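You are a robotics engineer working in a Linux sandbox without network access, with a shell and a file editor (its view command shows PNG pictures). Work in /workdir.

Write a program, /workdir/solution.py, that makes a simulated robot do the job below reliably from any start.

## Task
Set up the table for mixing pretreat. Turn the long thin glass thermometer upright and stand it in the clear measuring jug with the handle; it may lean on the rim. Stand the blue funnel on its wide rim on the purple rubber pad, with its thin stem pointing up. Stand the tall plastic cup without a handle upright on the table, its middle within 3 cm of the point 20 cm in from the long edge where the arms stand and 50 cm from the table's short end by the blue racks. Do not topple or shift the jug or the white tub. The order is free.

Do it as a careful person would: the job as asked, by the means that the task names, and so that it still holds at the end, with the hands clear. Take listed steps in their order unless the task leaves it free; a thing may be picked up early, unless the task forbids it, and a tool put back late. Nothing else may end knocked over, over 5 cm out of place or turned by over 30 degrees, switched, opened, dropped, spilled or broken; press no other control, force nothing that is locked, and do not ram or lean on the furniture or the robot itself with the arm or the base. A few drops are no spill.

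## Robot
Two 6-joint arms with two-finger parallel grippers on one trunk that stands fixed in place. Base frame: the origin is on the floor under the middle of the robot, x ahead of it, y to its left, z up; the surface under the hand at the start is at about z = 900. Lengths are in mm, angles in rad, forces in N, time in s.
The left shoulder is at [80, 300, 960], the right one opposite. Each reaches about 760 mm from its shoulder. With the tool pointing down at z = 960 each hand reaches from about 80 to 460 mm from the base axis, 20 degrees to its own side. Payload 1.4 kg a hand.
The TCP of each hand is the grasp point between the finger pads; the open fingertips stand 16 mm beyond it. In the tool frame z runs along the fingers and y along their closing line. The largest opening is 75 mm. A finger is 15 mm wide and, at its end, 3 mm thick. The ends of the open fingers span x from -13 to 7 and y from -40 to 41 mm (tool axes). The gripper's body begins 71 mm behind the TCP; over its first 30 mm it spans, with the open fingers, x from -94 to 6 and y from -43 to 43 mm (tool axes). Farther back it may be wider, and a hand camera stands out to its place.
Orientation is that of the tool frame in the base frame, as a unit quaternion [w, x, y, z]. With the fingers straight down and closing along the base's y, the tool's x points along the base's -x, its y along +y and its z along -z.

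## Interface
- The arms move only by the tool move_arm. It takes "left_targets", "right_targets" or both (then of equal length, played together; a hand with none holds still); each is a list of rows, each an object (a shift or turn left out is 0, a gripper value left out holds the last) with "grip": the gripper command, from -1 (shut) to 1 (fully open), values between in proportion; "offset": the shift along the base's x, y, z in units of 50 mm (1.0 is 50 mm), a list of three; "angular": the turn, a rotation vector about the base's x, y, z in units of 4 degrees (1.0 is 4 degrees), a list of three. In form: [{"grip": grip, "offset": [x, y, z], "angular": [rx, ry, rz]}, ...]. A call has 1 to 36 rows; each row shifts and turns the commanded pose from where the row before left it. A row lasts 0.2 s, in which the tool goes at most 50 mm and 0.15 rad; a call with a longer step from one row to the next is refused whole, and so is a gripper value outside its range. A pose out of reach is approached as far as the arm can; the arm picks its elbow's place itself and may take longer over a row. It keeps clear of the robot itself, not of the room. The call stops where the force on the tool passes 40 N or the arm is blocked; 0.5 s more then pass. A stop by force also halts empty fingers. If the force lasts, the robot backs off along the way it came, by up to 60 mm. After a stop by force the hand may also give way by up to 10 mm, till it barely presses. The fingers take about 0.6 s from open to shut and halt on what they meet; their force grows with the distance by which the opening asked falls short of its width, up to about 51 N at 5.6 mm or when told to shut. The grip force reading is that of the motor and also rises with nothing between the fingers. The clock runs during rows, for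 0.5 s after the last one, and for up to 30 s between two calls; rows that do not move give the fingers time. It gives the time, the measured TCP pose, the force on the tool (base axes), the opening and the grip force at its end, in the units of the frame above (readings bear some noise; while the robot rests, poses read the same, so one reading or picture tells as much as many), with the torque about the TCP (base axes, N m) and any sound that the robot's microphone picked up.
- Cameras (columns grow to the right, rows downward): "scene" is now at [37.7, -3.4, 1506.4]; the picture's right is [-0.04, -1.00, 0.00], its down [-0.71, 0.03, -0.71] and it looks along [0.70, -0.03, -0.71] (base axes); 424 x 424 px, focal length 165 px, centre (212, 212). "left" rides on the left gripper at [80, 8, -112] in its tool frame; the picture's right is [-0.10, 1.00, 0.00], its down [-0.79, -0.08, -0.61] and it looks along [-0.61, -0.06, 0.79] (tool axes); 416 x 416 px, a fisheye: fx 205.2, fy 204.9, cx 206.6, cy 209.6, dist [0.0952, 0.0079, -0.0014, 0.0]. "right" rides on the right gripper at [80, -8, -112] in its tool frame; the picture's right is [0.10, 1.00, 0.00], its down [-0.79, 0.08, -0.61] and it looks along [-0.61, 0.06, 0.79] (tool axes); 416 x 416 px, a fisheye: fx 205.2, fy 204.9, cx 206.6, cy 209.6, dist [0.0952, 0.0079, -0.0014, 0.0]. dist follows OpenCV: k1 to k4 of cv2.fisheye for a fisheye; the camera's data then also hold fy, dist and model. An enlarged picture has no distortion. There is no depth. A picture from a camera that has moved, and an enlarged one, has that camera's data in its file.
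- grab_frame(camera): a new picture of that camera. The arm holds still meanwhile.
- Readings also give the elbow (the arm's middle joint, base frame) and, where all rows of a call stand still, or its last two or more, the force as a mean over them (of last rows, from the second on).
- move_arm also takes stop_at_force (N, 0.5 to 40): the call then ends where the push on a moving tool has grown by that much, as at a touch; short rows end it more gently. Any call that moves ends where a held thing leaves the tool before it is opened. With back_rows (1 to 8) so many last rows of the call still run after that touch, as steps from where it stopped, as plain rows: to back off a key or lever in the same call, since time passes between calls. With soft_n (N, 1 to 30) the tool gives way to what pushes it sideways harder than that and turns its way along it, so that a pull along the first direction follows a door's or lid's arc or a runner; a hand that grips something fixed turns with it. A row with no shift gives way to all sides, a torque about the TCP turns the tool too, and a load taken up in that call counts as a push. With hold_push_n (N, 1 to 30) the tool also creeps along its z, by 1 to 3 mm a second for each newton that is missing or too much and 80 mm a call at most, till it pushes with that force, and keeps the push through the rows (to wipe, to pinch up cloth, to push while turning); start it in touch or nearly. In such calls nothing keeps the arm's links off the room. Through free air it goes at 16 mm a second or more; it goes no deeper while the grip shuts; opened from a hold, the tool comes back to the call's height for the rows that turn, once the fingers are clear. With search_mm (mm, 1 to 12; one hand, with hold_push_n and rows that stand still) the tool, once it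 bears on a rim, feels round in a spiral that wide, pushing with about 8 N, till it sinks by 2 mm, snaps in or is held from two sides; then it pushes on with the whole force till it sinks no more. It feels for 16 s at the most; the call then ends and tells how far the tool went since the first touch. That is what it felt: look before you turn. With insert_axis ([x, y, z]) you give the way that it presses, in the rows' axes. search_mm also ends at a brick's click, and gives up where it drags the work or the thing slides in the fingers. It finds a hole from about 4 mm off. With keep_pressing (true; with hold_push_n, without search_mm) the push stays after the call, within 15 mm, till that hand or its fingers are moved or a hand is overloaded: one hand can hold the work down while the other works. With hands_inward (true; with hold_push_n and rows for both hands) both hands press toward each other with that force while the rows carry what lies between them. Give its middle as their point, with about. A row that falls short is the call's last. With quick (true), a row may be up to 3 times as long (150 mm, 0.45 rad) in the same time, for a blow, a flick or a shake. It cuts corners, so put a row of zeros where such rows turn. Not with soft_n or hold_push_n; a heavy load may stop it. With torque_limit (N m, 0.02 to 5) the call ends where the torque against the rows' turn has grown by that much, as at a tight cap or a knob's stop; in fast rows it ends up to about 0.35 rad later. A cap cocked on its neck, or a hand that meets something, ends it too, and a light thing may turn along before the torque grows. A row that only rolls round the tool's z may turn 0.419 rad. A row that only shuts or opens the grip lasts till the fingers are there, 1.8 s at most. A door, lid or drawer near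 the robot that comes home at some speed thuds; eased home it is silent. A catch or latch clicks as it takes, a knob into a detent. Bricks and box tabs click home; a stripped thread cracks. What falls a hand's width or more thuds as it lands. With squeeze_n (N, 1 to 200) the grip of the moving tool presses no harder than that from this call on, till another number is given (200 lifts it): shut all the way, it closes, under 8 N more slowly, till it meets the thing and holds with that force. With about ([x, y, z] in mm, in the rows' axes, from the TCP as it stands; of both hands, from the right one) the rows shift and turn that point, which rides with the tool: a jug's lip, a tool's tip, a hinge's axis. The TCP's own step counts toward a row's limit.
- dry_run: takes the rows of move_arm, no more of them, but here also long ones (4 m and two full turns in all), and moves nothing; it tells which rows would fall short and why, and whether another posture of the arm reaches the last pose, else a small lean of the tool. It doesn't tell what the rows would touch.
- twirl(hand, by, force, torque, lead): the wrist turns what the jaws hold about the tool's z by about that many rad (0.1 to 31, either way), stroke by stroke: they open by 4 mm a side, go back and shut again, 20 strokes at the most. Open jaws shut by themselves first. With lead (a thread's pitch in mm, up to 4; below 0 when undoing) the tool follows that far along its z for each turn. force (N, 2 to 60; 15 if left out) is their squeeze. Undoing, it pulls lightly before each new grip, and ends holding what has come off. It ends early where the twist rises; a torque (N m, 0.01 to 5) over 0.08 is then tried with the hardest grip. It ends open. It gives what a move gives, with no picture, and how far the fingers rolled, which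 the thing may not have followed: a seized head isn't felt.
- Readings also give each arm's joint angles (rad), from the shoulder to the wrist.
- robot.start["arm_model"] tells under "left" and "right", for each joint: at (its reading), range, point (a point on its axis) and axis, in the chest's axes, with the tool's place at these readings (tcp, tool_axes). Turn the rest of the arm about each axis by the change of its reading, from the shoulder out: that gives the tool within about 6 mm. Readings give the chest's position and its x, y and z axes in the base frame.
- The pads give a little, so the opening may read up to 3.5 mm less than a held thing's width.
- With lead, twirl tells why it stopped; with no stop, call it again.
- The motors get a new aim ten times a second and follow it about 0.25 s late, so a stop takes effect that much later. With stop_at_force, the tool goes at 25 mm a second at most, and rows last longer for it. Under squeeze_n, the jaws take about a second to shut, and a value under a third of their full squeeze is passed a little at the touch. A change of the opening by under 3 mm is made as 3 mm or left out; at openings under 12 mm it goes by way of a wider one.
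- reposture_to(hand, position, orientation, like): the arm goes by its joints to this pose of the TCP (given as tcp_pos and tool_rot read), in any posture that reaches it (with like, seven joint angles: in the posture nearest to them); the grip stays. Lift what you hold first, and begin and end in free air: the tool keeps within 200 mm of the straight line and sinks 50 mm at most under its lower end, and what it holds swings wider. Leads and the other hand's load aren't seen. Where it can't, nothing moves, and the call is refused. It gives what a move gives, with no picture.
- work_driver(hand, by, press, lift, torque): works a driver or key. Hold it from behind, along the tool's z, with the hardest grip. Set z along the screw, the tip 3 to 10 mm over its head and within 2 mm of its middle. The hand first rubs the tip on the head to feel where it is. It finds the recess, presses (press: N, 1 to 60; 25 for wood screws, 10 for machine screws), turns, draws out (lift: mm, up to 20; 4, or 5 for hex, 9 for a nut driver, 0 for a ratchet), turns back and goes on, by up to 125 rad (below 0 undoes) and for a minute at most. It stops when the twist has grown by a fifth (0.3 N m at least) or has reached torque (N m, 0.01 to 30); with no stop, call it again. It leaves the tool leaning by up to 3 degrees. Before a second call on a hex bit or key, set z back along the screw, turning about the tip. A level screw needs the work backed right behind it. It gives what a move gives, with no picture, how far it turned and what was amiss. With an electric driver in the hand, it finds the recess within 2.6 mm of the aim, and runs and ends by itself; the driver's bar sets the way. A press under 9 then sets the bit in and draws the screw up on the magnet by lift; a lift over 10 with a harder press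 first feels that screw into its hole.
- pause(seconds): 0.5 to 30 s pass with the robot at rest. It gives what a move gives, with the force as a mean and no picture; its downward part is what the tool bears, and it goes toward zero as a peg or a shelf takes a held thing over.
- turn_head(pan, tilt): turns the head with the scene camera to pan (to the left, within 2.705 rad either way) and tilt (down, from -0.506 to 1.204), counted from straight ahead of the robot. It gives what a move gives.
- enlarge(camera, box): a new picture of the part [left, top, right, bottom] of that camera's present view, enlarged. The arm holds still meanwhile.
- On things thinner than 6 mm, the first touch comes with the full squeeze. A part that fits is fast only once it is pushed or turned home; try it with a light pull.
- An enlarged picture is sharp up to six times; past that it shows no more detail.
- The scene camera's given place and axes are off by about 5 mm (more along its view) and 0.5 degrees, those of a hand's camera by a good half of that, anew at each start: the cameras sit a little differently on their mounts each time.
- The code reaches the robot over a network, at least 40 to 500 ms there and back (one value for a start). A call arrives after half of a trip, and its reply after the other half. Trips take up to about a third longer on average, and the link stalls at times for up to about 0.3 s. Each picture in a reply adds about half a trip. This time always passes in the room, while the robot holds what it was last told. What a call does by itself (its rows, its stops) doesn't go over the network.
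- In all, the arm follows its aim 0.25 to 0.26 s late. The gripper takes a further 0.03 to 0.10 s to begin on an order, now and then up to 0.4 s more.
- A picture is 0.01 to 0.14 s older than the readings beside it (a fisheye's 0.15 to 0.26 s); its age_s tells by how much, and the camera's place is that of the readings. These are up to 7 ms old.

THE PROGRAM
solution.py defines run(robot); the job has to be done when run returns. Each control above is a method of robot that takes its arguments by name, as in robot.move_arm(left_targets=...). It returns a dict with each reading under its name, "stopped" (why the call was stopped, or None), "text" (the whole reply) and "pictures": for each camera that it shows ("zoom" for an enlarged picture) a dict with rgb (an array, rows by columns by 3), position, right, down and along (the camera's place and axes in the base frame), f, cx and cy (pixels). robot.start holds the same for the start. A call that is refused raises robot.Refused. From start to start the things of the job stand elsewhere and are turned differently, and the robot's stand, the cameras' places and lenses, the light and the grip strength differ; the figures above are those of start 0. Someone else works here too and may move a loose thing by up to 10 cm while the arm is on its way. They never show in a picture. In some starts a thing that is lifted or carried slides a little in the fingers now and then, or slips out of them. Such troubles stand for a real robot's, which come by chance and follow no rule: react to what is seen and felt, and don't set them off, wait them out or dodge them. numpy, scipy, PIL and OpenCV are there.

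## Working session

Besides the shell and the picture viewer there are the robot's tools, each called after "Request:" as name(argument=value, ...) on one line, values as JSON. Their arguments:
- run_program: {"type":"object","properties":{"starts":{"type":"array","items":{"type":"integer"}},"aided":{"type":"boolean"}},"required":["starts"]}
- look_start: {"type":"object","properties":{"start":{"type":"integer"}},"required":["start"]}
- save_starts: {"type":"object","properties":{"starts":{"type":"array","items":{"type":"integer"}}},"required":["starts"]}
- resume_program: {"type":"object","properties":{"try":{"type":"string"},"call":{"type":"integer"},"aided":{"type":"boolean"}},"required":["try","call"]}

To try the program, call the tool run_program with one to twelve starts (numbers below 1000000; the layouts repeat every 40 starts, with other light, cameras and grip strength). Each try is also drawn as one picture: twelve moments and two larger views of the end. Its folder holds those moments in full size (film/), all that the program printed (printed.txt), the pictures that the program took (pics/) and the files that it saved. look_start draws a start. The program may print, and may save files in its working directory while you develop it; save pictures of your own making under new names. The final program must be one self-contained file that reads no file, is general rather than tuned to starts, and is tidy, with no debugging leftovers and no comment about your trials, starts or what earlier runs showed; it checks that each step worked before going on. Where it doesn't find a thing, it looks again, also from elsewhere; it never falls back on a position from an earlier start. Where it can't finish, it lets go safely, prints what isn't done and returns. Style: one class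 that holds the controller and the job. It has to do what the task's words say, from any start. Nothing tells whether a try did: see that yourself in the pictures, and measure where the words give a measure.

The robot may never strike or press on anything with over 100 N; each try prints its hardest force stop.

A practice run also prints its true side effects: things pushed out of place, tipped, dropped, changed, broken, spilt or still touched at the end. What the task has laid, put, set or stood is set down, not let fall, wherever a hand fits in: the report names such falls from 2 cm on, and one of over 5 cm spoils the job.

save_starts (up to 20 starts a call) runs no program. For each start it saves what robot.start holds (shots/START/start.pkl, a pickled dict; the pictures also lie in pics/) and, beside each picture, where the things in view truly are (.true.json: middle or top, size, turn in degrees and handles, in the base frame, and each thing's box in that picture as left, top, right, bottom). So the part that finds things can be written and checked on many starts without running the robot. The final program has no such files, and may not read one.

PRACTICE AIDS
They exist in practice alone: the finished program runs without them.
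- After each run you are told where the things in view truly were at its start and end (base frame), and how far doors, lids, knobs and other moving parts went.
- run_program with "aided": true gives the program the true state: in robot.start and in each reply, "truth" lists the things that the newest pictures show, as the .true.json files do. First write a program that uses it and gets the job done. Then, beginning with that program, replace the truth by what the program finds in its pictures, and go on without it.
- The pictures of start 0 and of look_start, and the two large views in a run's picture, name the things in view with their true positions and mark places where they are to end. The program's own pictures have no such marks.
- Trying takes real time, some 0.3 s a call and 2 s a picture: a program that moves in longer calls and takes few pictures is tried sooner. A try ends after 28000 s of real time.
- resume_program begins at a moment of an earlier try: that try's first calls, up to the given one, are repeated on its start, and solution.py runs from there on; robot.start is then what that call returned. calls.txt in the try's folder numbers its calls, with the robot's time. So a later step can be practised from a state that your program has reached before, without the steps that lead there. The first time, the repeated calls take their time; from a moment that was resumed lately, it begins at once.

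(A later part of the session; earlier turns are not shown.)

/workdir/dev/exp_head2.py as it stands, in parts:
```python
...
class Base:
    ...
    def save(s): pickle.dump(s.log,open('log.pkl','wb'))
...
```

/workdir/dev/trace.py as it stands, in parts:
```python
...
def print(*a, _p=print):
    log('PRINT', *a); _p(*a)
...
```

```bash
cd /workdir && cat src/h_job.py
```

```text
    # ------------------------------------------------------------------ the job

    def within_reach(self, transfer, end):
        """Whether the arm, with the play that it has, gets to the transfer's poses at that end ('from' or 'to')."""
        name, hand = transfer['name'], transfer['hand']
        in_jug = end == 'to' and self.stands(name, transfer['place'])
        poses = self.key_poses(name, hand, transfer[end], transfer['grip'], in_jug)
        return all(self.reachable(hand, pose) for pose in poses)

    def revise(self, transfer):
        """Chooses the hand's grip anew, now that the play of its joints is known."""
        name, hand, place = transfer['name'], transfer['hand'], transfer['place']
        source, target = self.site(name, self.scene[name], self.scene), self.site(name, place, self.scene)
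        options = [option for option in self.transfers(name, source, target, place) if option['hand'] == hand]
        if not options:
            raise self.Trouble(f'the {hand} hand has no room for a grip')
        transfer.update(options[0])

    def locate(self, name, hand, doubt):
        """Finds a thing with the hand's camera, and by it where the hand truly is; the origin of the thing's frame."""
        sight = self.sight_rod(hand, doubt) if name == 'rod' else self.sight_turned(hand, name, doubt)
        if sight is None:
            raise self.Trouble(f'the {hand} hand does not see the {name} where it was')
        self.play[hand], self.scene[name] = sight
        return self.origin(self.scene[name])

    def come_near(self, name, hand, pose, opening):
        """Takes the empty hand to short of a pose, where it sees the thing and clears it even if that was moved."""
        offsets = [(35, 35), (30, 50), (25, 70), (60, 50), (90, 50), (120, 50), (120, 80), (10, 20), (0, 0)]
        if name == 'rod':
            offsets[:0] = (25, -5), (15, 0)
        lookouts = self.joints_for(hand, np.array([self.drawn_back(hand, pose, up, back) for up, back in offsets]))
        self.open_to(hand, opening)
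        for margin in (MAY_MOVE, 0):
            widened = self.cylinders_of(name, self.scene[name]) + [0, 0, margin, 0, 0]
            cylinders = np.vstack([self.obstacles(self.scene), widened])
            for q in lookouts[self.clearance(hand, lookouts, cylinders, opening) > 0]:
                path = self.free_path(hand, self.true_joints(hand), q, cylinders, opening)
                if path is not None:
                    return self.follow(hand, path, 0.9)
        raise self.Trouble(f'no clear way for the {hand} arm')

    def line_up(self, transfer):
        """Brings the open hand before the thing, guided by its camera; the pose in which to shut it."""
        name, hand, looks = transfer['name'], transfer['hand'], 0
        for attempt in range(7):
            if looks == 0:
                waiting = self.approach(name, hand, transfer['from'] @ transfer['grip'], transfer['grip'])
                self.come_near(name, hand, waiting, OPENING[name])
            transfer['from'][:3, 3] = self.locate(name, hand, 0.2 if looks else 0.35 if attempt else 0.7)
            looks += 1
            pose = transfer['from'] @ transfer['grip']
            waiting = self.approach(name, hand, pose, transfer['grip'])
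            if not (self.within_reach(transfer, 'from') and self.within_reach(transfer, 'to')):
                self.revise(transfer)
                looks = 0
            elif looks > 1 and np.linalg.norm((self.true_pose(hand) - waiting)[:3, 3]) < 6:
                return pose
            else:
                self.settle(hand, waiting, 3.0, 2)
        raise self.Trouble(f'the {hand} hand cannot line up with the {name}')

    def touch_down(self, hand, pose):
        """Lowers the tool over a pose till the fingertips or their load bear lightly on something; whether they do."""
        for depth in range(0, 43, 6):
            before = self.true_pose(hand)[2, 3]
            self.slide(hand, self.shift(-depth * UP) @ pose, 0.1)
            height = self.true_pose(hand)[2, 3]
            if height > pose[2, 3] - depth + 5 and before - height < 1.5:
                return True
        return False

    def straddle_rod(self, transfer, pose):
        """Sets the fingertips on the table on both sides of the thermometer, and notes where along it they are."""
        hand = transfer['hand']
        self.settle(hand, self.shift(14 * UP) @ pose, 2.5, 2)
        if not self.touch_down(hand, pose):
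            raise self.Trouble("the fingers don't find the table")
        height = self.true_pose(hand)[2, 3]
        slopes = (self.tool_pose(hand, self.true_joints(hand) + 0.001 * PLAY_MODES)[:, 2, 3] - height) / 0.001
        self.play[hand] = self.strayed(hand, slopes * (pose[2, 3] - height) / (slopes @ slopes))
        transfer['from'][:3, 3] = self.locate('rod', hand, 0.3)
        along, across, _ = (np.linalg.inv(transfer['from']) @ self.true_pose(hand) - transfer['grip'])[:3, 3]
        if abs(across) > OPENING['rod'] / 2 - ROD_RADIUS:
            raise self.Trouble('the thermometer is not between the fingers')
        transfer['seen grip'] = self.shift([along, 0, 0]) @ transfer['grip']

    def pick(self, transfer):
        """Takes the thing and lifts it a little."""
        name, hand = transfer['name'], transfer['hand']
        pose = self.line_up(transfer)
        transfer['near'] = True
        if name == 'rod':
            self.straddle_rod(transfer, pose)
        else:
            self.settle(hand, pose, 1.5)
            transfer['seen grip'] = np.linalg.inv(transfer['from']) @ self.true_pose(hand)
        self.shut(hand, SQUEEZE[name])
        transfer['held'] = True
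        self.settle(hand, self.lifted(name, hand, transfer['from'] @ transfer['grip']), 5.0, 2)
        self.check_hold(transfer)

    def check_hold(self, transfer):
        """Makes sure that the thing is in the hand, and notes how it sits there."""
        name, hand = transfer['name'], transfer['hand']
        seen = None if name == 'rod' else self.sight_held(hand, name, transfer['seen grip'])
        if self.width(hand) < 3 and (seen is None or name != 'cup'):
            transfer['held'] = False
            raise self.Trouble(f'the {name} is not in the hand')
        if seen is not None:
            transfer['seen grip'] = seen

    def check_rod(self, transfer):
        """Makes sure that the thermometer hasn't swung in the fingers, and notes how it sits; whether it shows."""
        hand = transfer['hand']
        grip, marks = self.sight_held_rod(hand, transfer['seen grip'], False)
        if 'red' not in marks and (swing := self.sight_swing(hand, transfer['seen grip'])):
            transfer['swing'] = swing
            raise self.Trouble('the thermometer has swung round in the fingers')
        transfer['seen grip'] = grip
        return bool(marks)

    def carry(self, transfer):
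        """Takes the lifted thing to above its new place."""
        name, hand, place = transfer['name'], transfer['hand'], transfer['place']
        if not self.within_reach(transfer, 'to'):
            in_jug = self.stands(name, place)
            frames = self.frames_in_jug(place[0]) if in_jug else self.frames_at(name, place)
            cylinders = self.obstacles(self.scene, name)
            (cost,), (transfer['to'],) = self.rate(name, hand, frames, transfer['grip'][None], cylinders, in_jug)
            if not np.isfinite(cost):
                raise self.Trouble(f'the {hand} hand has no room to set it down')
        path = self.carry_path(transfer, self.scene)
        self.follow(hand, path, CARRY_PACE[name])
        transfer['way back'] = path[::-1]
        self.check_hold(transfer)

    def resting_pose(self, transfer, frame):
        """The tool pose that rests the held thing on its place, as upright as the arm can hold it there."""
        name, hand, grip = transfer['name'], transfer['hand'], transfer['seen grip']
        radius = PROFILE[name][0][0] if name in PROFILE else 0.0
        for share in (1.0, 0.7, 0.4, 0.0):
            pose = self.between(frame @ transfer['grip'], frame @ grip, share)
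            thing = pose @ np.linalg.inv(grip)
            askew = np.linalg.norm(np.cross(thing[:3, 2], frame[:3, 2]))
            pose = self.shift(frame[:3, 3] + radius * askew * UP - thing[:3, 3]) @ pose
            q = self.joints_for(hand, self.shift(np.outer([-2, 14], UP)) @ pose)
            if self.clearance(hand, q, self.obstacles(self.scene, name), OPENING[name]).min() > 0:
                break
        return pose

    def set_down(self, transfer, frame):
        """Lowers the thing onto the table or the pad, and lets go."""
        hand, pose = transfer['hand'], self.resting_pose(transfer, frame)
        self.settle(hand, self.shift(14 * UP) @ pose, 3.0, 1)
        self.touch_down(hand, pose)
        self.let_go(transfer)

    def release(self, transfer, opening):
        """Eases off, so that the arm doesn't spring down on the thing, and opens the hand."""
        hand = transfer['hand']
        self.command(hand, [self.read_pose(hand)], 0.25)
        transfer['held'] = False
        self.open_to(hand, opening)

    def let_go(self, transfer):
        """Opens the hand and draws it off the thing."""
        name, hand = transfer['name'], transfer['hand']
        self.release(transfer, OPENING[name])
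        self.settle(hand, self.approach(name, hand, self.true_pose(hand), transfer['grip']), 6.0, 2)
        transfer['near'] = False

    def stand_in_jug(self, transfer):
        """Lowers the thermometer into the jug under the scene camera's eye, and lets it lean on the rim."""
        hand, frame = transfer['hand'], transfer['to'].copy()
        outward = ROD_OFF_MIDDLE * self.unit(frame[:3, 0] * [1, 1, 0])

        def pose_for(height, share):
            frame[:3, 3] = self.scene['jug'] + (JUG_FLOOR + height) * UP + share * outward
            pose = frame @ transfer['seen grip']
            if not self.reachable(hand, pose):
                pose = self.true_pose(hand)
                pose = self.shift(frame[:3, 3] - (pose @ np.linalg.inv(transfer['seen grip']))[:3, 3]) @ pose
            return pose

        self.sight_again('jug', hand)
        for look in range(5):
            shows = self.check_rod(transfer)
            pose = pose_for(OVER_JUG, 0.0)
            error = (self.true_pose(hand) @ np.linalg.inv(transfer['seen grip']) - frame)[:3]
            if shows and np.hypot(*error[:2, 3]) < 7 + 3 * look and np.linalg.norm(error[:, 0]) < 0.05 + 0.02 * look:
                break
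            self.settle(hand, pose, 3.0, 2)
        else:
            raise self.Trouble('the thermometer does not come over the middle of the jug')
        transfer['way back'] = np.vstack([self.true_joints(hand), transfer['way back']])
        self.settle(hand, pose_for(22, 0.4), 3.0, 1)
        if not self.touch_down(hand, pose_for(4, 0.4)) or self.width(hand) < 3:
            raise self.Trouble("the thermometer does not come down on the jug's floor")
        self.command(hand, [self.read_pose(hand)], 0.25)
        height = (self.true_pose(hand) @ np.linalg.inv(transfer['seen grip']))[2, 3] - TABLE_Z - JUG_FLOOR
        felt_grip = self.shift([height, 0, 0]) @ transfer['seen grip']
        transfer['seen grip'], marks = self.sight_held_rod(hand, felt_grip, True)
        share = 1.0 if len(marks) == 2 else 0.7
        self.slide(hand, self.shift(14 * UP) @ self.true_pose(hand))
        self.settle(hand, pose_for(10, share), 2.0, 2)
        self.settle(hand, pose_for(0, share), 2.0, 2)
        self.release(transfer, 14)
        transfer['near'] = False
        for opening in (24, MAX_OPENING):
            self.open_to(hand, opening)
        ways = [self.true_pose(hand) @ self.shift([0, 0, -back]) for back in (100, 85, 65, 45)]
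        self.slide(hand, next((way for way in ways if self.reachable(hand, way)), ways[0]), 0.4)

    def swing_rod(self, transfer, frame):
        """Takes the held thermometer to a frame, if there is a clear way; whether it did."""
        hand, grip = transfer['hand'], transfer['seen grip']
        path = self.low_path(hand, self.true_joints(hand), self.joints_for(hand, frame @ grip),
                             self.obstacles(self.scene, 'rod'), self.load('rod', grip))
        if path is not None:
            self.follow(hand, path, 0.6)
            transfer['way back'] = np.vstack([path[::-1], *transfer.get('way back', ())])
        return path is not None

    def rake(self, transfer):
        """Draws a thing that the fingers don't reach nearer with the held thermometer."""
        name, hand = transfer['raked'], transfer['hand']
        _, (rake,) = self.rate_rakes(name, hand, transfer['seen grip'][None])
        if rake is None or not self.swing_rod(transfer, rake[0][0]):
            raise self.Trouble(f'it does not get behind the {name}')
        track, _, place = rake
        if self.sight_again(name, hand) > 12:
            raise self.Trouble(f'the {name} has moved')
        if not self.check_rod(transfer):
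            raise self.Trouble('it does not show in the hand')
        for frame, pace in zip(track, (0.25, 0.25, 0.12, 0.15, 0.25)):
            self.slide(hand, frame @ transfer['seen grip'], pace)
        self.scene[name] = place

    def lay_aside(self, transfer):
        """Lays the held thermometer back where it was or, if there is no room now, on another free place."""
        hand, cylinders = transfer['hand'], self.obstacles(self.scene, 'rod')
        for place in itertools.chain([self.scene['rod']], self.stopovers('rod', self.scene)):
            (cost,), (frame,) = self.rate('rod', hand, self.frames_at('rod', place), transfer['grip'][None], cylinders)
            fits = np.isfinite(cost) and self.room_for('rod', place, self.scene) > 0
            if fits and self.swing_rod(transfer, self.lifted('rod', hand, frame)):
                transfer['place'] = place
                return self.set_down(transfer, frame)
        raise self.Trouble('there is no free place for it')

    def lay_swung(self, transfer):
        """Lays a thermometer that has swung in the fingers on a free place; whether there was a way to one."""
        hand, grip, swing = transfer['hand'], transfer['seen grip'], transfer['swing']
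        cylinders = self.obstacles(self.scene, 'rod')
        load = np.vstack([self.load('rod', self.swung(grip, swing + doubt)) for doubt in (-0.12, 0.12)])
        for frame, last_grip, q in self.descents(hand, grip, swing):
            path = self.low_path(hand, self.true_joints(hand), q[0], cylinders, load)
            if path is not None:
                self.follow(hand, path, 0.6)
                self.follow(hand, self.through(q[:-1], 0.04), 0.25)
                transfer['grip'] = transfer['seen grip'] = last_grip
                self.set_down(transfer, frame)
                return True
        return False

    def put_back(self, transfer):
        """Returns a thing that is still in the hand to where it was taken."""
        name, hand = transfer['name'], transfer['hand']
        if 'swing' in transfer and self.lay_swung(transfer):
            return
        if 'way back' in transfer:
            self.follow(hand, self.through([self.true_joints(hand), *transfer['way back']], 0.04), CARRY_PACE[name])
        self.set_down(transfer, transfer['from'])

    def recover(self, transfer):
        """After trouble: sets down what is still held, frees the fingers and takes the hand home."""
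        name, hand = transfer['name'], transfer['hand']
        if transfer.get('held'):
            slipped = 'left the tool' in str(self.reading['stopped'])
            if self.width(hand) > 3 or (name == 'cup' and not slipped):     # its wall can be too thin to be felt
                self.back_out(self.put_back, transfer)
            elif name != 'rod':
                landed = self.true_pose(hand) @ np.linalg.inv(transfer['seen grip'])
                self.scene[name] = np.append(landed[:2, 3], TABLE_Z)
        if transfer.get('near'):
            self.back_out(self.let_go, transfer)
        self.back_out(self.go_home, hand)

    def back_out(self, step, subject):
        try:
            step(subject)
        except self.mishaps as trouble:
            print(f'While backing out: {trouble}')

    def make(self, transfer):
        """Takes one thing to its new place; after trouble, that grip and those near it are trusted less."""
        name, hand = transfer['name'], transfer['hand']
        try:
            self.pick(transfer)
            if 'raked' in transfer:
                self.rake(transfer)
                self.lay_aside(transfer)
            elif self.stands(name, transfer['place']):
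                self.carry(transfer)
                self.stand_in_jug(transfer)
            else:
                self.carry(transfer)
                self.set_down(transfer, transfer['to'])
            self.scene[name] = transfer['place']
            self.laid[name].append(transfer['place'])
            self.go_home(hand)
        except self.mishaps as trouble:
            print(f'Moving the {name}: {trouble}')
            apart = np.linalg.norm((self.grips[name] - transfer['grip'])[:, :3, 3], axis=1)
            self.mistrust[name, hand] += 0.7 * (apart < 15)
            self.mistrust[name, hand][transfer['number']] += 0.8
            self.recover(transfer)

    def draw_nearer(self, sweep):
        """Sweeps a far thing a little nearer, guided by the hand's camera."""
        name, hand, side = sweep['name'], sweep['hand'], sweep['side']
        try:
            self.come_near(name, hand, sweep['poses'][0], 0)
            for look in range(2):
                self.locate(name, hand, 0.2 if look else 0.7)
                sweep = self.best_sweep(name, hand, (side,))
                if sweep is None:
                    self.sweep_limit[name] = self.remoteness(self.scene[name])[0] - 8
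                    raise self.Trouble(f'the {hand} hand does not get beside it')
                self.slide(hand, sweep['poses'][look])
            for pose, pace in zip(sweep['poses'][2:], (0.1, 0.12, 0.3)):
                self.slide(hand, pose, pace)
            self.go_home(hand)
        except self.mishaps as trouble:
            print(f'Drawing the {name} nearer: {trouble}')
            self.recover({'name': name, 'hand': hand})

    def choose(self, names, sweepable):
        """The next sweep or transfer for these things, or None.

        The thermometer stays out of the jug while it may be needed as a rake. If the jug's handle gets found on the
        way, the choice is made anew, as there is then more room round the jug.
        """
        handle, far = self.handle, self.far_ones(names, 10)
        step = self.next_sweep(sweepable)
        if step is None and far and 'rod' in names:
            others = tuple(name for name in names if name not in (*far, 'rod'))
            step = self.next_rake(far) or self.next_transfer(others)
        step = step or self.next_transfer(names)
        return step if self.handle is handle else self.choose(names, sweepable)

    def work(self):
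        """Makes one step after the other, with a new look at the table after each."""
        transfers, sweeps = dict.fromkeys(TASKS, MAX_TRANSFERS), dict.fromkeys(FAR, MAX_SWEEPS)
        gauged = {hand: self.gauge(hand) for hand in SIDE}
        while True:
            self.play = dict(gauged)
            self.survey()
            names = tuple(name for name in TASKS if transfers[name] > 0 and name in self.scene
                          and not self.is_done(name))
            step = self.choose(names, [name for name in names if sweeps.get(name)])
            if step is None:
                return
            if 'grip' in step:
                transfers[step['name']] -= 1
                self.make(step)
            else:
                sweeps[step['name']] -= 1
                self.draw_nearer(step)

    def run(self):
        try:
            self.wake()
            self.face_table()
            self.work()
        except self.mishaps as trouble:
            print(f'Giving up: {trouble}')
        undone = [text for name, text in TASKS.items() if not self.is_done(name)]
        print('Not done: ' + '; '.join(undone) if undone else 'The table is set.')


def run(robot):
    PretreatTable(robot).run()
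```

```bash
cd /workdir && sed -n 120,210p runs/093_start6198/calls.txt | cut -c1-200; ls runs/093_start6198/pics | awk -F_ '$1>=124 && $1<=165' | grep png | tr '\n' ' '; ls runs/093_start6198/film
```

```text
120 279.2 s move_arm
121 281.6 s move_arm
122 283.0 s move_arm
123 285.2 s move_arm
124 287.0 s move_arm
125 289.1 s move_arm
126 290.5 s move_arm
127 292.0 s move_arm
128 294.1 s move_arm
129 298.3 s move_arm
130 299.4 s reposture_to
131 299.8 s enlarge
132 300.4 s enlarge
133 301.1 s enlarge
134 305.2 s move_arm
135 309.3 s move_arm
136 309.8 s grab_frame
137 311.8 s move_arm
138 313.0 s move_arm
139 313.4 s grab_frame
140 315.6 s move_arm
141 317.7 s move_arm
142 319.3 s move_arm
143 319.8 s grab_frame
144 323.9 s move_arm
145 325.9 s move_arm
146 334.7 s move_arm
147 336.3 s move_arm
148 336.7 s enlarge
149 337.4 s enlarge
150 342.0 s move_arm
151 343.1 s move_arm
152 346.0 s move_arm
153 347.4 s move_arm
154 349.1 s move_arm
155 350.4 s move_arm
156 351.0 s enlarge
157 352.7 s move_arm
158 354.5 s move_arm
159 355.7 s move_arm
160 356.8 s move_arm
161 358.6 s move_arm
162 359.8 s move_arm
163 360.9 s move_arm
164 362.5 s move_arm
165 364.1 s move_arm
166 365.9 s move_arm
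167 368.2 s move_arm
168 372.4 s move_arm
169 373.6 s reposture_to
170 374.0 s enlarge
171 374.7 s enlarge
172 375.3 s enlarge
173 377.7 s enlarge
124_zoom.png 125_zoom.png 126_zoom.png 130_right.png 132_right.png 137_right.png 143_zoom.png 144_zoom.png 145_zoom.png 146_zoom.png 161_zoom.png 162_zoom.png 163_zoom.png 00_0s.png
01_19s.png
02_42s.png
03_71s.png
04_95s.png
05_118s.png
06_148s.png
07_178s.png
08_218s.png
09_264s.png
10_335s.png
11_378s.png
```

View /workdir/runs/093_start6198/film.png

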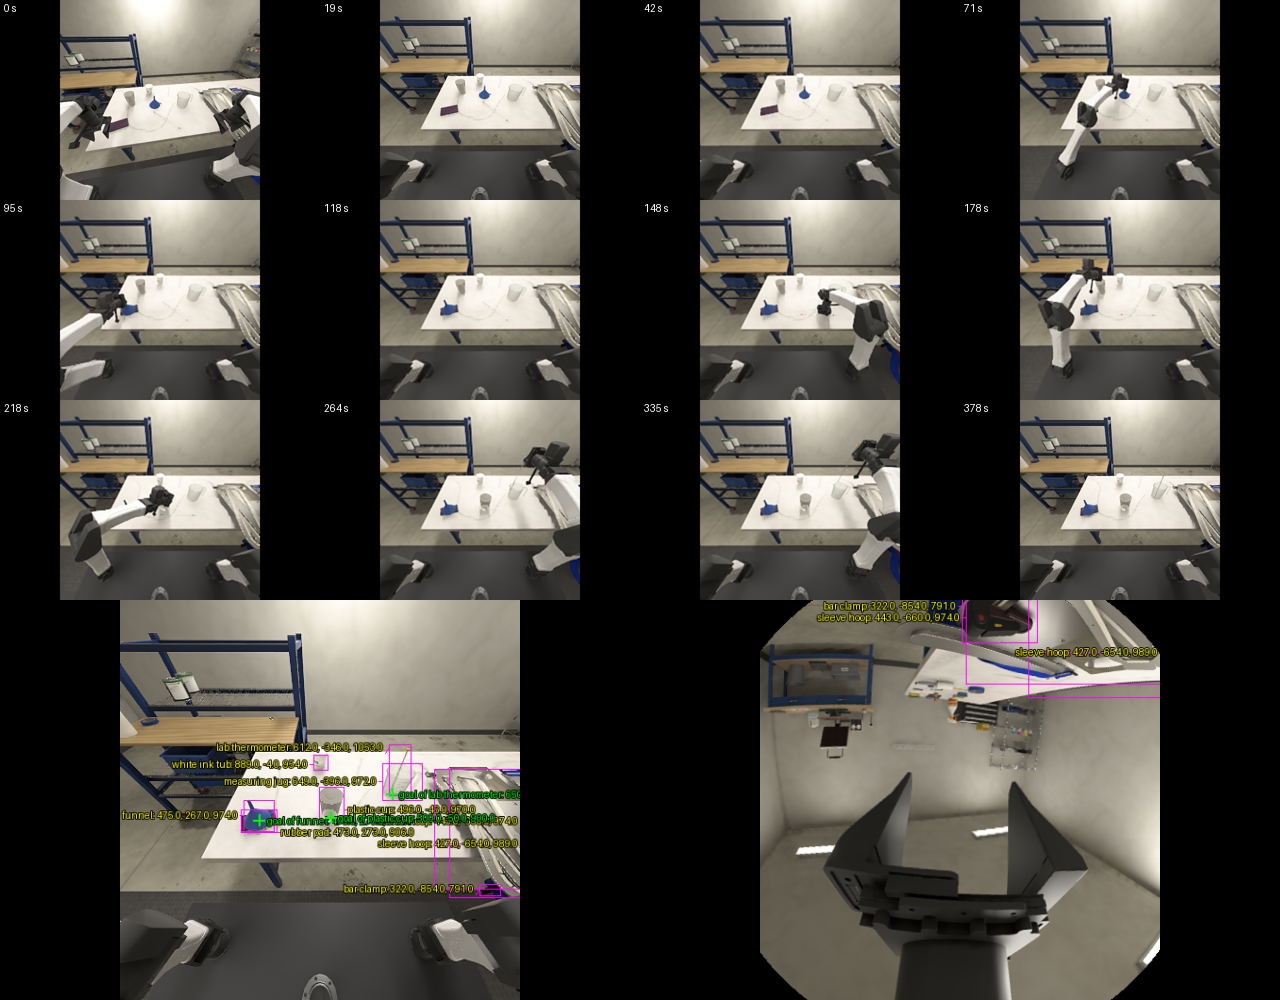

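```bash
cd /workdir && sed -n 95,122p runs/093_start6198/calls.txt; python3 - <<'E'
from PIL import Image
import glob
d='runs/093_start6198/'
fs=[d+'pics/%s.png'%n for n in ('137_right','143_zoom','144_zoom','145_zoom','146_zoom')]+[d+'film/09_264s.png']
W=Image.new('RGB',(3*480,2*480))
for i,f in enumerate(fs):
    im=Image.open(f).convert('RGB'); print(f,im.size); im.thumbnail((480,480)); 
    if max(im.size)<480: im=im.resize((int(im.size[0]*480/max(im.size)),int(im.size[1]*480/max(im.size))))
    W.paste(im,((i%3)*480,(i//3)*480))
W.save('dev/v6198.png')
E
```

```text
95 218.5 s move_arm
96 220.5 s move_arm
97 227.1 s move_arm
98 228.2 s reposture_to
99 228.7 s enlarge
100 229.3 s enlarge
101 230.0 s enlarge
102 234.1 s move_arm
103 239.1 s move_arm
104 239.5 s grab_frame
105 241.8 s move_arm
106 242.3 s grab_frame
107 244.4 s move_arm
108 246.6 s move_arm
109 248.6 s move_arm
110 249.0 s grab_frame
111 253.0 s move_arm
112 255.2 s move_arm
113 264.1 s move_arm
114 265.6 s move_arm
115 266.0 s enlarge
116 266.7 s enlarge
117 267.4 s enlarge
118 268.1 s enlarge
119 277.7 s move_arm
120 279.2 s move_arm
121 281.6 s move_arm
122 283.0 s move_arm
runs/093_start6198/pics/137_right.png (416, 416)
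runs/093_start6198/pics/143_zoom.png (424, 424)
runs/093_start6198/pics/144_zoom.png (424, 424)
runs/093_start6198/pics/145_zoom.png (424, 424)
runs/093_start6198/pics/146_zoom.png (424, 424)
runs/093_start6198/film/09_264s.png (640, 400)
```

View /workdir/dev/v6198.png

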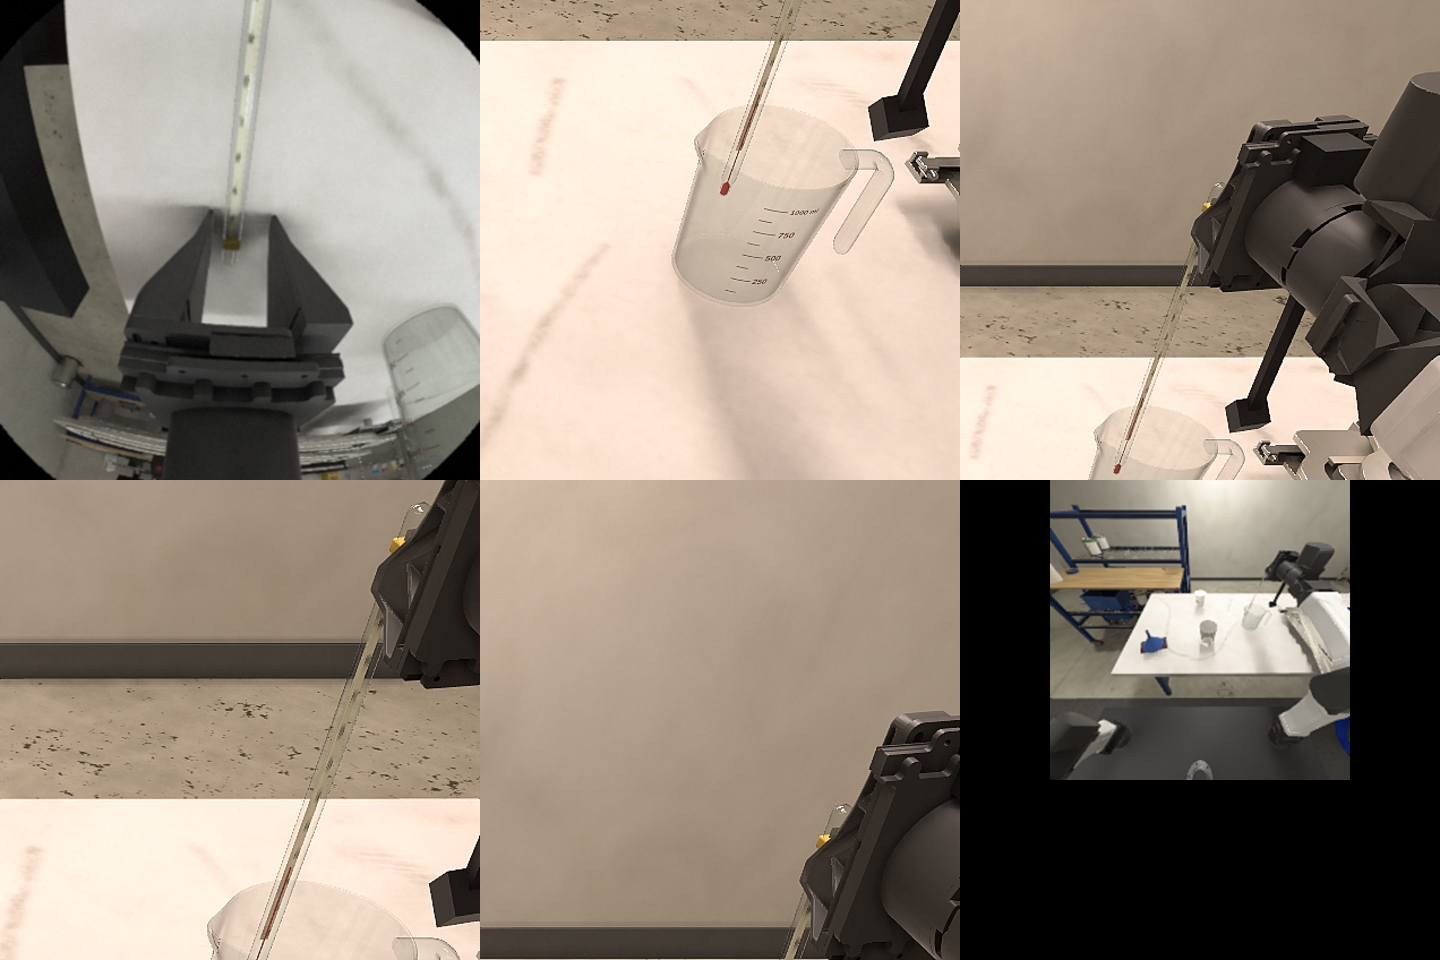

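```bash
cd /workdir && cat dev/t74.py; ls runs/093_start6198/pics | grep -E '^14[0-9]'; cat runs/093_start6198/pics/143_zoom.json; echo; cat src/a_head.py
```

```text
import sys; sys.path.insert(0,'dev')
from t65 import *
import pickle
run=sys.argv[1]; O=overviews(run)
class R: start=pickle.load(open(sorted(glob.glob('shots/*/start.pkl'))[0],'rb')); Refused=KeyError
J=PretreatTable(R); J.find_table(load(J,O[0]))
for fs in O:
    J.scene={}; J.take_stock(J.displaced(load(J,fs),J.head_error)); print(fs[0][-13:-10],{k:np.round(np.hstack(v)[[0,1]]).astype(int).tolist() for k,v in J.scene.items()},flush=True)
143_zoom.json
143_zoom.png
144_zoom.json
144_zoom.png
145_zoom.json
145_zoom.png
146_zoom.json
146_zoom.png
{"position": [36.7, -0.0, 1504.6], "right": [-0.0009, -1.0, 0.0], "down": [-0.7235, 0.0006, -0.6903], "along": [0.6903, -0.0006, -0.7235], "f": 786.6, "cx": -133.7, "cy": 271.9, "age_s": 0.021}
"""Sets the table for mixing pretreat: thermometer into the jug, funnel onto the pad, cup onto its spot.

Lengths are in mm and angles in radians unless a name or comment says degrees.
"""
import itertools

import cv2
import numpy as np
from scipy.optimize import least_squares, minimize
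from scipy.spatial.transform import Rotation

UP = np.array([0.0, 0.0, 1.0])
TABLE_Z = 900.0
TABLE_DEPTH = 766.0
WORK_LENGTH = 1000.0            # of free table, from the short end to the sleeve press
PRESS_TOP = 1045.0
SPOT_IN, SPOT_ALONG = 200.0, 500.0

# Turned things as (radius, height) from the foot up.
PROFILE = {
    'cup': [(35.0, 0.0), (47.0, 136.0), (48.7, 138.5)],
    'funnel': [(57.5, 0.0), (57.5, 4.0), (8.0, 70.0), (5.6, 125.0)],
    'jug': [(50.0, 0.0), (60.0, 145.0)],
    'tub': [(31.0, 0.0), (43.0, 98.0), (47.0, 98.1), (47.0, 108.0)],
}
# The room that they take up, with handle or tab, as cylinders (radius, top).
ENVELOPE = {'cup': [(50, 141)], 'tub': [(49, 110)], 'jug': [(112, 147)],
            'funnel': [(78, 8), (50, 30), (30, 60), (12, 126)]}
JUG_PARTS = [(0, 62), (-42, 32), (87, 26)]      # body, spout and handle as (distance toward the handle, radius)
# How well an outline has to show to the scene camera, and to a hand's camera.
MIN_MERIT = {'cup': 0.6, 'fallen cup': 0.56, 'jug': 0.58, 'tub': 0.45, 'rod': 0.35}
SIGHT_MERIT = {'cup': 0.38, 'funnel': 0.45, 'rod': 0.45}
GLARE = 263.5                   # a view's brightness from which on the picture is washed out
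PAD_SIZE = (150.0, 85.0, 12.0)
CUP_TAPER = np.radians(5.6)     # by which the axis of a cup on its side rises toward the mouth
ROD_LENGTH, ROD_RADIUS, SHAFT_RADIUS = 300.0, 5.0, 4.2
BULB_AT, COLLAR_AT = 8.5, 281.5     # from the thermometer's lower end

SIDE = {'left': 1.0, 'right': -1.0}
JOINT_LOW = np.array([-2.0, -1.51, 0.42, -1.51, -1.51, -2.035])
JOINT_HIGH = np.array([2.0, 2.035, 2.95, 1.51, 1.51, 2.035])
JOINT_RESERVE = np.array([0.1, 0.1, 0.25, 0.16, 0.16, 0.2])  # that a plan should leave to the limits
JOINT_SWAY = np.array([3.0, 3.0, 2.0, 1.0, 1.0, 0.5])        # how much each joint counts in a path's length
JOINT_FRICTION = np.array([0.001, 0.013, 0.010, 0.009, 0.0015, 0.001])
# The independent ways in which the true joint angles stray from their readings, one standard deviation each.
PLAY_MODES = np.radians([[0.5, 0, 0, 0, 0, 0], [0, 2.5, -3.3, 2.8, 0, 0], [0, 0.45, 0.2, 0, 0, 0],
                         [0, 0, 0, 1.1, 0, 0], [0.35, 0, 0, 0, 1.8, 0], [0, 0, 0, 0, 0, 3.5]])
FLEX = np.array([0, -0.5, 1, -0.5, 0, 0])                    # hardly moves the tool of a stretched arm
WRIST_TO_TCP = np.array([44.0, 0.0, 166.3])
HOME = np.array([1.22, -0.30, 1.20, 1.00, 0.0, 0.0])         # hand high and out to the side
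FOLDED = [(-0.45, 1.55, 1.45), (-0.55, 1.35, 1.45)]          # shoulder, elbow and wrist on the way there
LOOKOUT = (0.0, 1.25, 1.4)                                   # and with the hand's camera over the table
MAX_OPENING = 75.0

# The hand as balls (x, y, z, radius) in the tool frame; a finger's y counts from its inner face.
FINGER_BALLS = np.array([(0, 1, 9, 7), (-4, 3, -8, 11), (-12, 6, -27, 18), (-14, 10, -52, 20),
                         (-55, 8, -55, 24)], float)
HAND_BALLS = np.array([(-44, 0, -95, 50), (-44, 0, -135, 40), (-44, 0, -166, 42), (-88, 0, -166, 36),
                       (45, 0, -120, 20), (80, 0, -112, 18)], float)
ARM_RADIUS = 40.0

OPENING = {'cup': 28.0, 'funnel': 50.0, 'rod': 36.0}
SQUEEZE = {'cup': 25.0, 'funnel': 20.0, 'rod': 22.0}
MAY_MOVE = 100.0                # how far someone else may shift a thing
CARRY_LIFT = {'cup': 30.0, 'funnel': 45.0, 'rod': 30.0}     # a funnel that slides down the fingers has to clear the pad
CARRY_PACE = {'cup': 0.25, 'funnel': 0.6, 'rod': 0.6}       # a tall cup that slips at speed tips over as it lands
ROD_LEAN, ROD_OFF_MIDDLE = np.radians(5.5), 35.0
JUG_FLOOR = 4.0
OVER_JUG = 185.0                # of the thermometer's lower end, from the jug's floor
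# A thing that stands too far from the arms' axes for a sure grip is first drawn nearer: with the shut fingers
# as far as these reach, and beyond that with the thermometer as a rake.
FAR = {'cup': 700.0, 'funnel': 752.0}
FINGER_REACH = 772.0
CALM_ELBOW = 0.53               # with a straighter elbow the arm may begin to swing
SWEPT_AT = {'cup': (41.0, 66.0), 'funnel': (7.5, 90.0)}     # radius and height, low enough for it not to tip
STOPOVER_COST = 6.0
MAX_TRANSFERS, MAX_SWEEPS = 12, 16                          # of one thing

THINGS = ('pad', 'rod', 'funnel', 'cup', 'jug', 'tub')
TASKS = {'cup': 'the cup does not stand on its spot', 'funnel': 'the funnel does not stand on the pad',
         'rod': 'the thermometer does not stand in the jug'}


class PretreatTable:
    """Looks at the table, plans one transfer, makes it, and looks again till all three things stand right."""

    class Trouble(Exception):
        """A step didn't work out."""

    def __init__(self, robot):
        self.robot = robot
        self.mishaps = self.Trouble, robot.Refused, ValueError      # the last from a fit that breaks down
        self.reading = robot.start
        self.aim = {hand: self.read_pose(hand) for hand in SIDE}    # the commanded poses
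        self.play = {hand: np.zeros(6) for hand in SIDE}            # true joint angles less their readings
        self.head_error = np.zeros(6)
        self.head_tilt = self.lens = self.corner = self.inward = None
        self.handle = None                                          # the ways that the jug's handle may point
        self.scene, self.last_seen = {}, {}                         # the things' places, now and at earlier looks
        self.laid = {name: [] for name in TASKS}                    # the places that each thing was brought to
        self.missed = {name: [] for name in TASKS}                  # and where a hand's camera didn't make it out
        self.sweep_limit = dict.fromkeys(FAR, FINGER_REACH)         # how far off the fingers still get beside a thing
        self.grips, self.grip_costs = {}, {}
        for name, grips in (('cup', self.cup_grips()), ('funnel', self.funnel_grips()), ('rod', self.rod_grips())):
            self.grips[name], self.grip_costs[name] = (np.array(column) for column in zip(*grips))
        self.mistrust = {(name, hand): np.zeros(len(grips)) for name, grips in self.grips.items() for hand in SIDE}
```

```bash
cd /workdir && cat src/g_look.py
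```

```text
    # ------------------------------------------------------------------ looking

    def enlarged(self, middle, size):
        """A square of the scene camera's picture, enlarged."""
        width = self.lens['hidden'].shape[0]
        size = int(np.clip(size, 72, width))
        left, top = (int(np.clip(m - size / 2, 0, width - size)) for m in middle)
        reply = self.robot.enlarge(camera='scene', box=[left, top, left + size, top + size])
        return self.as_view(reply['pictures']['zoom'])

    def close_up(self, points):
        """The scene camera's view of these points."""
        pixels = self.project(self.displaced(self.lens, self.head_error), points)
        view = self.enlarged((pixels.min(0) + pixels.max(0)) / 2, np.ptp(pixels, axis=0).max() + 16)
        return self.displaced(view, self.head_error)

    def view_round(self, foot, radius, height):
        """The scene camera's view of an upright cylinder."""
        ring = foot + radius * self.heading(np.arange(8) * np.pi / 4)
        return self.close_up(np.vstack([ring, ring + height * UP]))

    def overview(self, rows):
        """The scene camera's view of the whole work area, put together from that many rows of enlargements.

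        With more than one row, it also takes in what overhangs the near edge.
        """
        focal, centre = self.lens['focal'][0], self.lens['centre']
        size, span = 0.87 * focal / rows ** 0.8, min(2.4 * focal, 2 * centre[0])
        columns = sorted(np.linspace(-1, 1, int(span / size + 1.15)) * (span - size) / 2, key=abs)
        return self.stitch([self.enlarged(centre + [u, v], size)
                            for v in (size - 0.87 * focal) / 2 + 0.94 * size * np.arange(rows) for u in columns])

    def hand_view(self, hand):
        """The hand camera's view, placed by the readings, with the gripper marked as hidden."""
        view = self.as_view(self.robot.grab_frame(camera=hand)['pictures'][hand])
        half = self.width(hand) / 2
        tip = [(7, 0, 16), (-6, 0, 16), (7, 3, 16), (7, 0, -8), (7, 6, -8), (-20, 0, -8), (-20, 6, -8)]
        root = tip[3:] + [(7, 2, -70), (7, 25, -45), (7, 25, -75), (-94, 2, -62), (-94, 25, -62)]
        parts = [(np.array(part) + [0, half, 0]) * [1, side, 1] for part in (tip, root) for side in (1, -1)]
        body = np.array([(x, y, z) for x, z in ((8, -58), (-20, -160), (40, -160)) for y in np.linspace(-62, 62, 5)])
        return self.masked(view, *(self.apply(self.read_pose(hand), part) for part in (*parts, body)))

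    def strayed(self, hand, modes):
        """The play of the joints, changed by so much in each of its modes."""
        return self.play[hand] + modes @ PLAY_MODES

    def as_read(self, hand, modes):
        """What takes true points to where the readings would put them, if the play is changed that way."""
        q = self.read_joints(hand)
        return self.tool_pose(hand, q) @ np.linalg.inv(self.tool_pose(hand, q + self.strayed(hand, modes)))

    def moved(self, pose, points, tangents):
        return self.apply(pose, points), tangents @ np.swapaxes(pose[..., :3, :3], -1, -2)

    def best_fit(self, view, outlines, guesses, model, spread, prior, width=4.0):
        """Fits a model from the few guesses whose outlines the picture supports best, seeking edges that far."""
        def oddness(x):
            return 0.004 * np.sum(((x - prior) / spread) ** 2, -1)

        merits, fits = self.support(view, *outlines, 0.9 + width / 4.5) - oddness(guesses), []
        for _ in range(int(width) - 1):
            start = guesses[merits.argmax()]
            merits[np.abs((guesses - start) / spread).max(1) < 0.6] = -1
            fits.append(self.fit_edges(model, start, spread, [*np.arange(width, 1.5, -1), 1.5, 1.2, 1.2], prior))
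        return max(fits, key=lambda fit: fit[1][0] + 0.1 * sum(fit[1][1:]) - oddness(fit[0]))

    @staticmethod
    def strewn(prior, spread, count):
        """Parameter sets that are strewn round the prior."""
        return prior + spread * np.random.default_rng(0).normal(size=(count, len(prior)))

    def sight_turned(self, hand, name, doubt):
        """From the hand camera's view of the cup or funnel: the play of the joints and its place, or None.

        Where the hand missed it before and the scene camera still shows it, a fainter outline will do.
        """
        view, place = self.hand_view(hand), self.scene[name]
        frame, foot = self.frames_at(name, place)[0], self.origin(place)
        edges = [(points[::2], tangents[::2]) for points, tangents in self.table_edges(self.corner, self.inward)[1:]]

        def placed(x):
            return self.as_read(hand, x[..., :6]) @ self.shift(x[..., 6:] @ np.eye(2, 3)) @ frame

        def parts(x, held):
            thing = self.moved(placed(x), *self.outline_in(name, placed(held), view))
            return [thing] + [self.moved(self.as_read(hand, x[..., :6]), *edge) for edge in edges]

        prior, spread = np.zeros(8), np.append([doubt] * 6, [5 * doubt + 1.5] * 2)
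        guesses = self.strewn(prior, spread, int(5000 * doubt))
        outlines = [np.concatenate(column, 1) for column in zip(*parts(guesses, prior))]
        x, merits = self.best_fit(view, outlines, guesses, lambda x, held: [(view, *part) for part in parts(x, held)],
                                  spread, prior, 3 + 5 * doubt)
        faint = any(np.linalg.norm(foot - missed) < 15 for missed in self.missed[name])
        if merits[0] > SIGHT_MERIT[name] * (0.8 if faint else 1.0):
            foot = foot + np.append(x[6:], 0)
            return self.strayed(hand, x[:6]), (foot, place[1]) if self.askew(name, place) else foot
        self.missed[name].append(foot)
        return None

    def sight_rod(self, hand, doubt):
        """From the hand camera's view of the thermometer: the play of the joints and its place, or None."""
        view, (end, way) = self.hand_view(hand), self.scene['rod']
        axis, tangents = (np.vstack([part, part]) for part in self.segment(end + 25 * way, end + 270 * way, 5))
        across = np.outer(np.repeat([1, -1], len(axis) // 2), self.unit(np.cross(way, view['eye'] - end)))

        def placed(x):
            return self.as_read(hand, x[..., :6]) @ self.shift(x[..., 6:8] @ np.eye(2, 3))

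        def marks(x):
            return self.apply(placed(x), end + np.outer([BULB_AT, COLLAR_AT], way))

        def shaft(u):
            x = by_marks + u @ leeway
            return self.moved(placed(x), axis + (SHAFT_RADIUS + x[..., 8, None, None]) * across, tangents)

        by_marks, leeway, seen = self.fit_marks(view, marks, np.append([doubt] * 6, [4, 4, 0.7]), 30)
        prior, spread = np.zeros(9), np.ones(9)
        guesses = self.strewn(prior, spread, 4000)
        u, (merit,) = self.best_fit(view, shaft(guesses), guesses, lambda u, _: [(view, *shaft(u))], spread, prior)
        shaft_shows = merit > SIGHT_MERIT['rod']
        x = by_marks + u @ leeway * shaft_shows
        return (self.strayed(hand, x[:6]), (end + np.append(x[6:8], 0), way)) if seen or shaft_shows else None

    def sight_held(self, hand, name, grip):
        """The grip in which the hand camera sees the cup or funnel, or None if it doesn't see it in the hand."""
        view, tool = self.hand_view(hand), self.read_pose(hand)

        def frame(x):
            swing = self.shift(x[..., :3]) @ self.turn(1, x[..., 3]) @ self.turn(0, x[..., 4])
            return tool @ np.linalg.inv(grip) @ self.shift(grip[:3, 3]) @ swing @ self.shift(-grip[:3, 3])

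        def outline(x):
            return self.outline_in(name, frame(x), view)

        def model(x, held):
            return [(view, *self.moved(frame(x), *outline(held)))]

        fits = []
        for swing in (0.03, 0.3):
            guesses = np.array(list(itertools.product((-8, -4, 0, 4, 8), (-3, 0, 3), np.arange(-24, 7, 3),
                                                      swing * np.linspace(-2.5, 2.5, 11), (-0.06, 0, 0.06))), float)
            fits.append(self.best_fit(view, self.moved(frame(guesses), *outline(np.zeros(5))), guesses, model,
                                      np.array([5, 3, 8, swing, 0.05]), np.zeros(5)))
            if fits[0][1][0] > 0.7:
                break
        x, merits = fits[-1] if fits[-1][1][0] > fits[0][1][0] + 0.15 else fits[0]
        seen = np.linalg.inv(frame(x)) @ tool
        tip = self.apply(seen, np.array([[6.5, 0, 16.0]]))[0]
        return seen if merits[0] > SIGHT_MERIT[name] and tip[2] < PROFILE[name][-1][1] + 4 else None

    def without_arm(self, view, hand):
        """The scene camera's view with a hand and its forearm marked as hidden."""
        corners = np.array(list(itertools.product((-0.85, 0.85), repeat=3)))
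        elbow, forearm, _, tool = self.links(hand, self.true_joints(hand))
        centres = self.apply(tool, HAND_BALLS[:, :3])
        balls = [centre + radius * corners for centre, radius in zip(centres, HAND_BALLS[:, 3])]
        return self.masked(view, np.vstack([link[:3, 3] + ARM_RADIUS * corners for link in (elbow, forearm)]), *balls)

    def sight_again(self, name, hand):
        """Makes sure with the scene camera where the jug, the cup or the funnel stands; how far from where it was.

        Where glare swallows the thing, the last survey holds.
        """
        before = self.scene[name]
        view = self.without_arm(self.view_round(before, 150, 145), hand)
        foot, merit = self.fit_upright(view, name, before)
        if name == 'funnel' and merit < 0.5:
            foot = self.find_funnel(view, self.scene.get('pad'))
        elif name != 'funnel' and self.rank_places(view, name, foot[None])[0] < 0.45:
            foot = self.find_vessel(view, name, [], before)
        if foot is not None:
            self.scene[name] = foot
        elif np.median(view['rgb']) < GLARE:
            raise self.Trouble(f'the {name} is not where it was')
        return np.linalg.norm(self.origin(self.scene[name]) - before)

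    def sight_held_rod(self, hand, grip, in_jug):
        """The grip in which the scene camera sees the held thermometer, and the colours of its marks that show."""
        tool = self.true_pose(hand)

        def frame(x):
            swing = self.shift(x[:3]) @ self.turn(1, x[3]) @ self.turn(2, x[4])
            return tool @ np.linalg.inv(grip) @ self.shift([grip[0, 3], 0, 0]) @ swing @ self.shift([-grip[0, 3], 0, 0])

        def marks(x):
            return self.apply(frame(x), np.outer([BULB_AT, COLLAR_AT], [1, 0, 0]))

        margins = 45 * np.vstack([np.eye(3), -np.eye(3)])
        view = self.close_up(np.vstack([marks(np.zeros(5)) + margin for margin in margins]))
        if in_jug:
            x, _, seen = self.fit_marks(view, marks, np.array([1.5, 7, 7, 0.02, 0.02]), 22, 'pale red')
        else:
            x, _, seen = self.fit_marks(view, marks, np.array([7, 5, 5, 0.1, 0.1]), 55)
        return np.linalg.inv(frame(x)) @ tool, seen

    def sight_swing(self, hand, grip):
        """How far the scene camera sees the held thermometer swung in the fingers; 0 if its bulb doesn't show."""
        best = 1.0, 0.0
        for swings in np.radians([np.arange(8.0, 64.0), np.arange(60.0, 116.0)]):
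            frames = self.true_pose(hand) @ np.linalg.inv(self.swung(grip, swings))
            bulbs = (frames @ self.shift([BULB_AT, 0, 0]))[:, :3, 3]
            view = self.close_up(np.vstack([bulbs + 20 * UP, bulbs - 20 * UP]))
            scales = view['focal'][0] / np.linalg.norm(bulbs - view['eye'], axis=1)
            for strength, pixels in self.patches(view, 'pale red'):
                misses = np.linalg.norm(self.project(view, bulbs) - pixels.mean(0), axis=1) / scales
                likeness = np.minimum(strength / scales ** 2, 20) * (len(pixels) < 300 * scales ** 2)
                best = max(best, *zip(likeness * np.exp(-2 * (misses / 45) ** 2), swings))
        return best[1]

    def aim_head(self, pan):
        self.reading = self.robot.turn_head(pan=float(pan), tilt=self.head_tilt)
        self.lens = self.as_view(self.robot.grab_frame(camera='scene')['pictures']['scene'])

    def face_table(self):
        """Aims the head at the table and finds its edges."""
        for tilt, rows in ((0.81, 1), (0.81, 2), (0.73, 2), (0.89, 2)):
            self.head_tilt = tilt
            self.aim_head(0)
            if self.find_table(self.overview(rows)):
                return
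        raise self.Trouble('the table does not show')

    def view_from(self, hand, bearing):
        """The hand camera's view from high over the near edge, or None if there is no room for the hand there.

        The table's edges in that view tell the play of the joints.
        """
        lookout = np.array([bearing, *LOOKOUT, 0, 0])
        path = self.empty_path(hand, lookout)
        if path is None or self.clearance(hand, lookout, self.obstacles(self.scene), self.width(hand)) < 15:
            return None
        self.follow(hand, path, 0.9)
        view, edges = self.hand_view(hand), self.table_edges(self.corner, self.inward)

        def parts(x):
            return [self.moved(self.as_read(hand, x), *edge) for edge in edges]

        prior, spread = np.zeros(6), np.ones(6)
        guesses = self.strewn(prior, spread, 6000)
        outlines = [np.concatenate(column, 1) for column in zip(*parts(guesses))]
        x, merits = self.best_fit(view, outlines, guesses, lambda x, _: [(view, *part) for part in parts(x)],
                                  spread, prior, 6)
        if min(merits[0], merits[2]) > 0.4:
            self.play[hand] = self.strayed(hand, x)
        (eye,), axes = self.moved(np.linalg.inv(self.as_read(hand, prior)), view['eye'][None], view['axes'])
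        return dict(view, eye=eye, axes=axes)

    def gauge(self, hand):
        """The play of an arm's joints."""
        self.view_from(hand, -0.15 * SIDE[hand])
        self.go_home(hand)
        return self.play[hand]

    def take_stock(self, view):
        """Adds to the scene what it lacks and the view shows."""
        for name in THINGS:
            feet = {other: self.origin(place) for other, place in self.scene.items() if other in PROFILE}
            if name in self.scene:
                continue
            if name == 'pad':
                place = self.find_pad(view)
            elif name == 'rod':
                place = self.find_lying_rod(view)
            elif name == 'funnel':
                place = self.find_funnel(view, self.scene.get('pad'))
            else:
                place = self.find_vessel(self.without(view, feet), name, feet.values())
            if place is not None:
                self.scene[name] = place

    def look_in_jug(self, view=None):
        """Adds the thermometer to a scene that lacks it, if it stands in the jug."""
        if 'jug' in self.scene and 'rod' not in self.scene:
            view = view or self.view_round(self.scene['jug'], 120, ROD_LENGTH)
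            place = self.find_standing_rod(view, self.scene['jug'])
            if place is not None:
                self.scene['rod'] = self.scene['jug'], place[1]

    def look_over(self, rows):
        """Adds to the scene what the scene camera shows; pad, jug and tub may stay hidden once they were seen."""
        if len(self.scene) < len(THINGS):
            self.take_stock(self.displaced(self.overview(rows), self.head_error))
            for name in self.last_seen.keys() - TASKS.keys():
                self.scene.setdefault(name, self.last_seen[name])
            self.look_in_jug()
            if 'jug' in self.scene and 'rod' not in self.scene:
                self.aim_head(0.6 * np.arctan2(self.scene['jug'][1], self.scene['jug'][0]))
                self.look_in_jug()
                self.aim_head(0)

    def look_for_fallen_cup(self):
        """Adds the cup to a scene that has lost it, if it lies on its side."""
        if 'cup' in self.last_seen and 'cup' not in self.scene:
            feet = {name: self.origin(place) for name, place in self.scene.items() if name in PROFILE}
            if place := self.find_fallen_cup(self.without(self.displaced(self.overview(1), self.head_error), feet)):
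                self.scene['cup'] = place

    def survey(self):
        """Looks at the whole table; for what doesn't show, more closely, then with the hands' cameras, then again."""
        self.last_seen.update(self.scene)
        self.scene = {}
        self.look_over(1)
        self.look_over(2)
        self.look_for_fallen_cup()
        for hand in SIDE:
            if len(self.scene) < len(THINGS):
                for bearing in (0.1, -0.4, -0.9):
                    if view := self.view_from(hand, SIDE[hand] * bearing):
                        self.take_stock(view)
                        self.look_in_jug(view)
                self.go_home(hand)
        self.look_over(2)

    def is_done(self, name):
        place = self.scene.get(name)
        if place is None or self.askew(name, place):
            return False
        if name == 'cup':
            return np.linalg.norm(place - self.on_table(SPOT_IN, SPOT_ALONG)) < 21
        if name == 'funnel':
            return 'pad' in self.scene and self.pad_gap(self.scene['pad'], place) < -24
        return self.stands(name, place)
```

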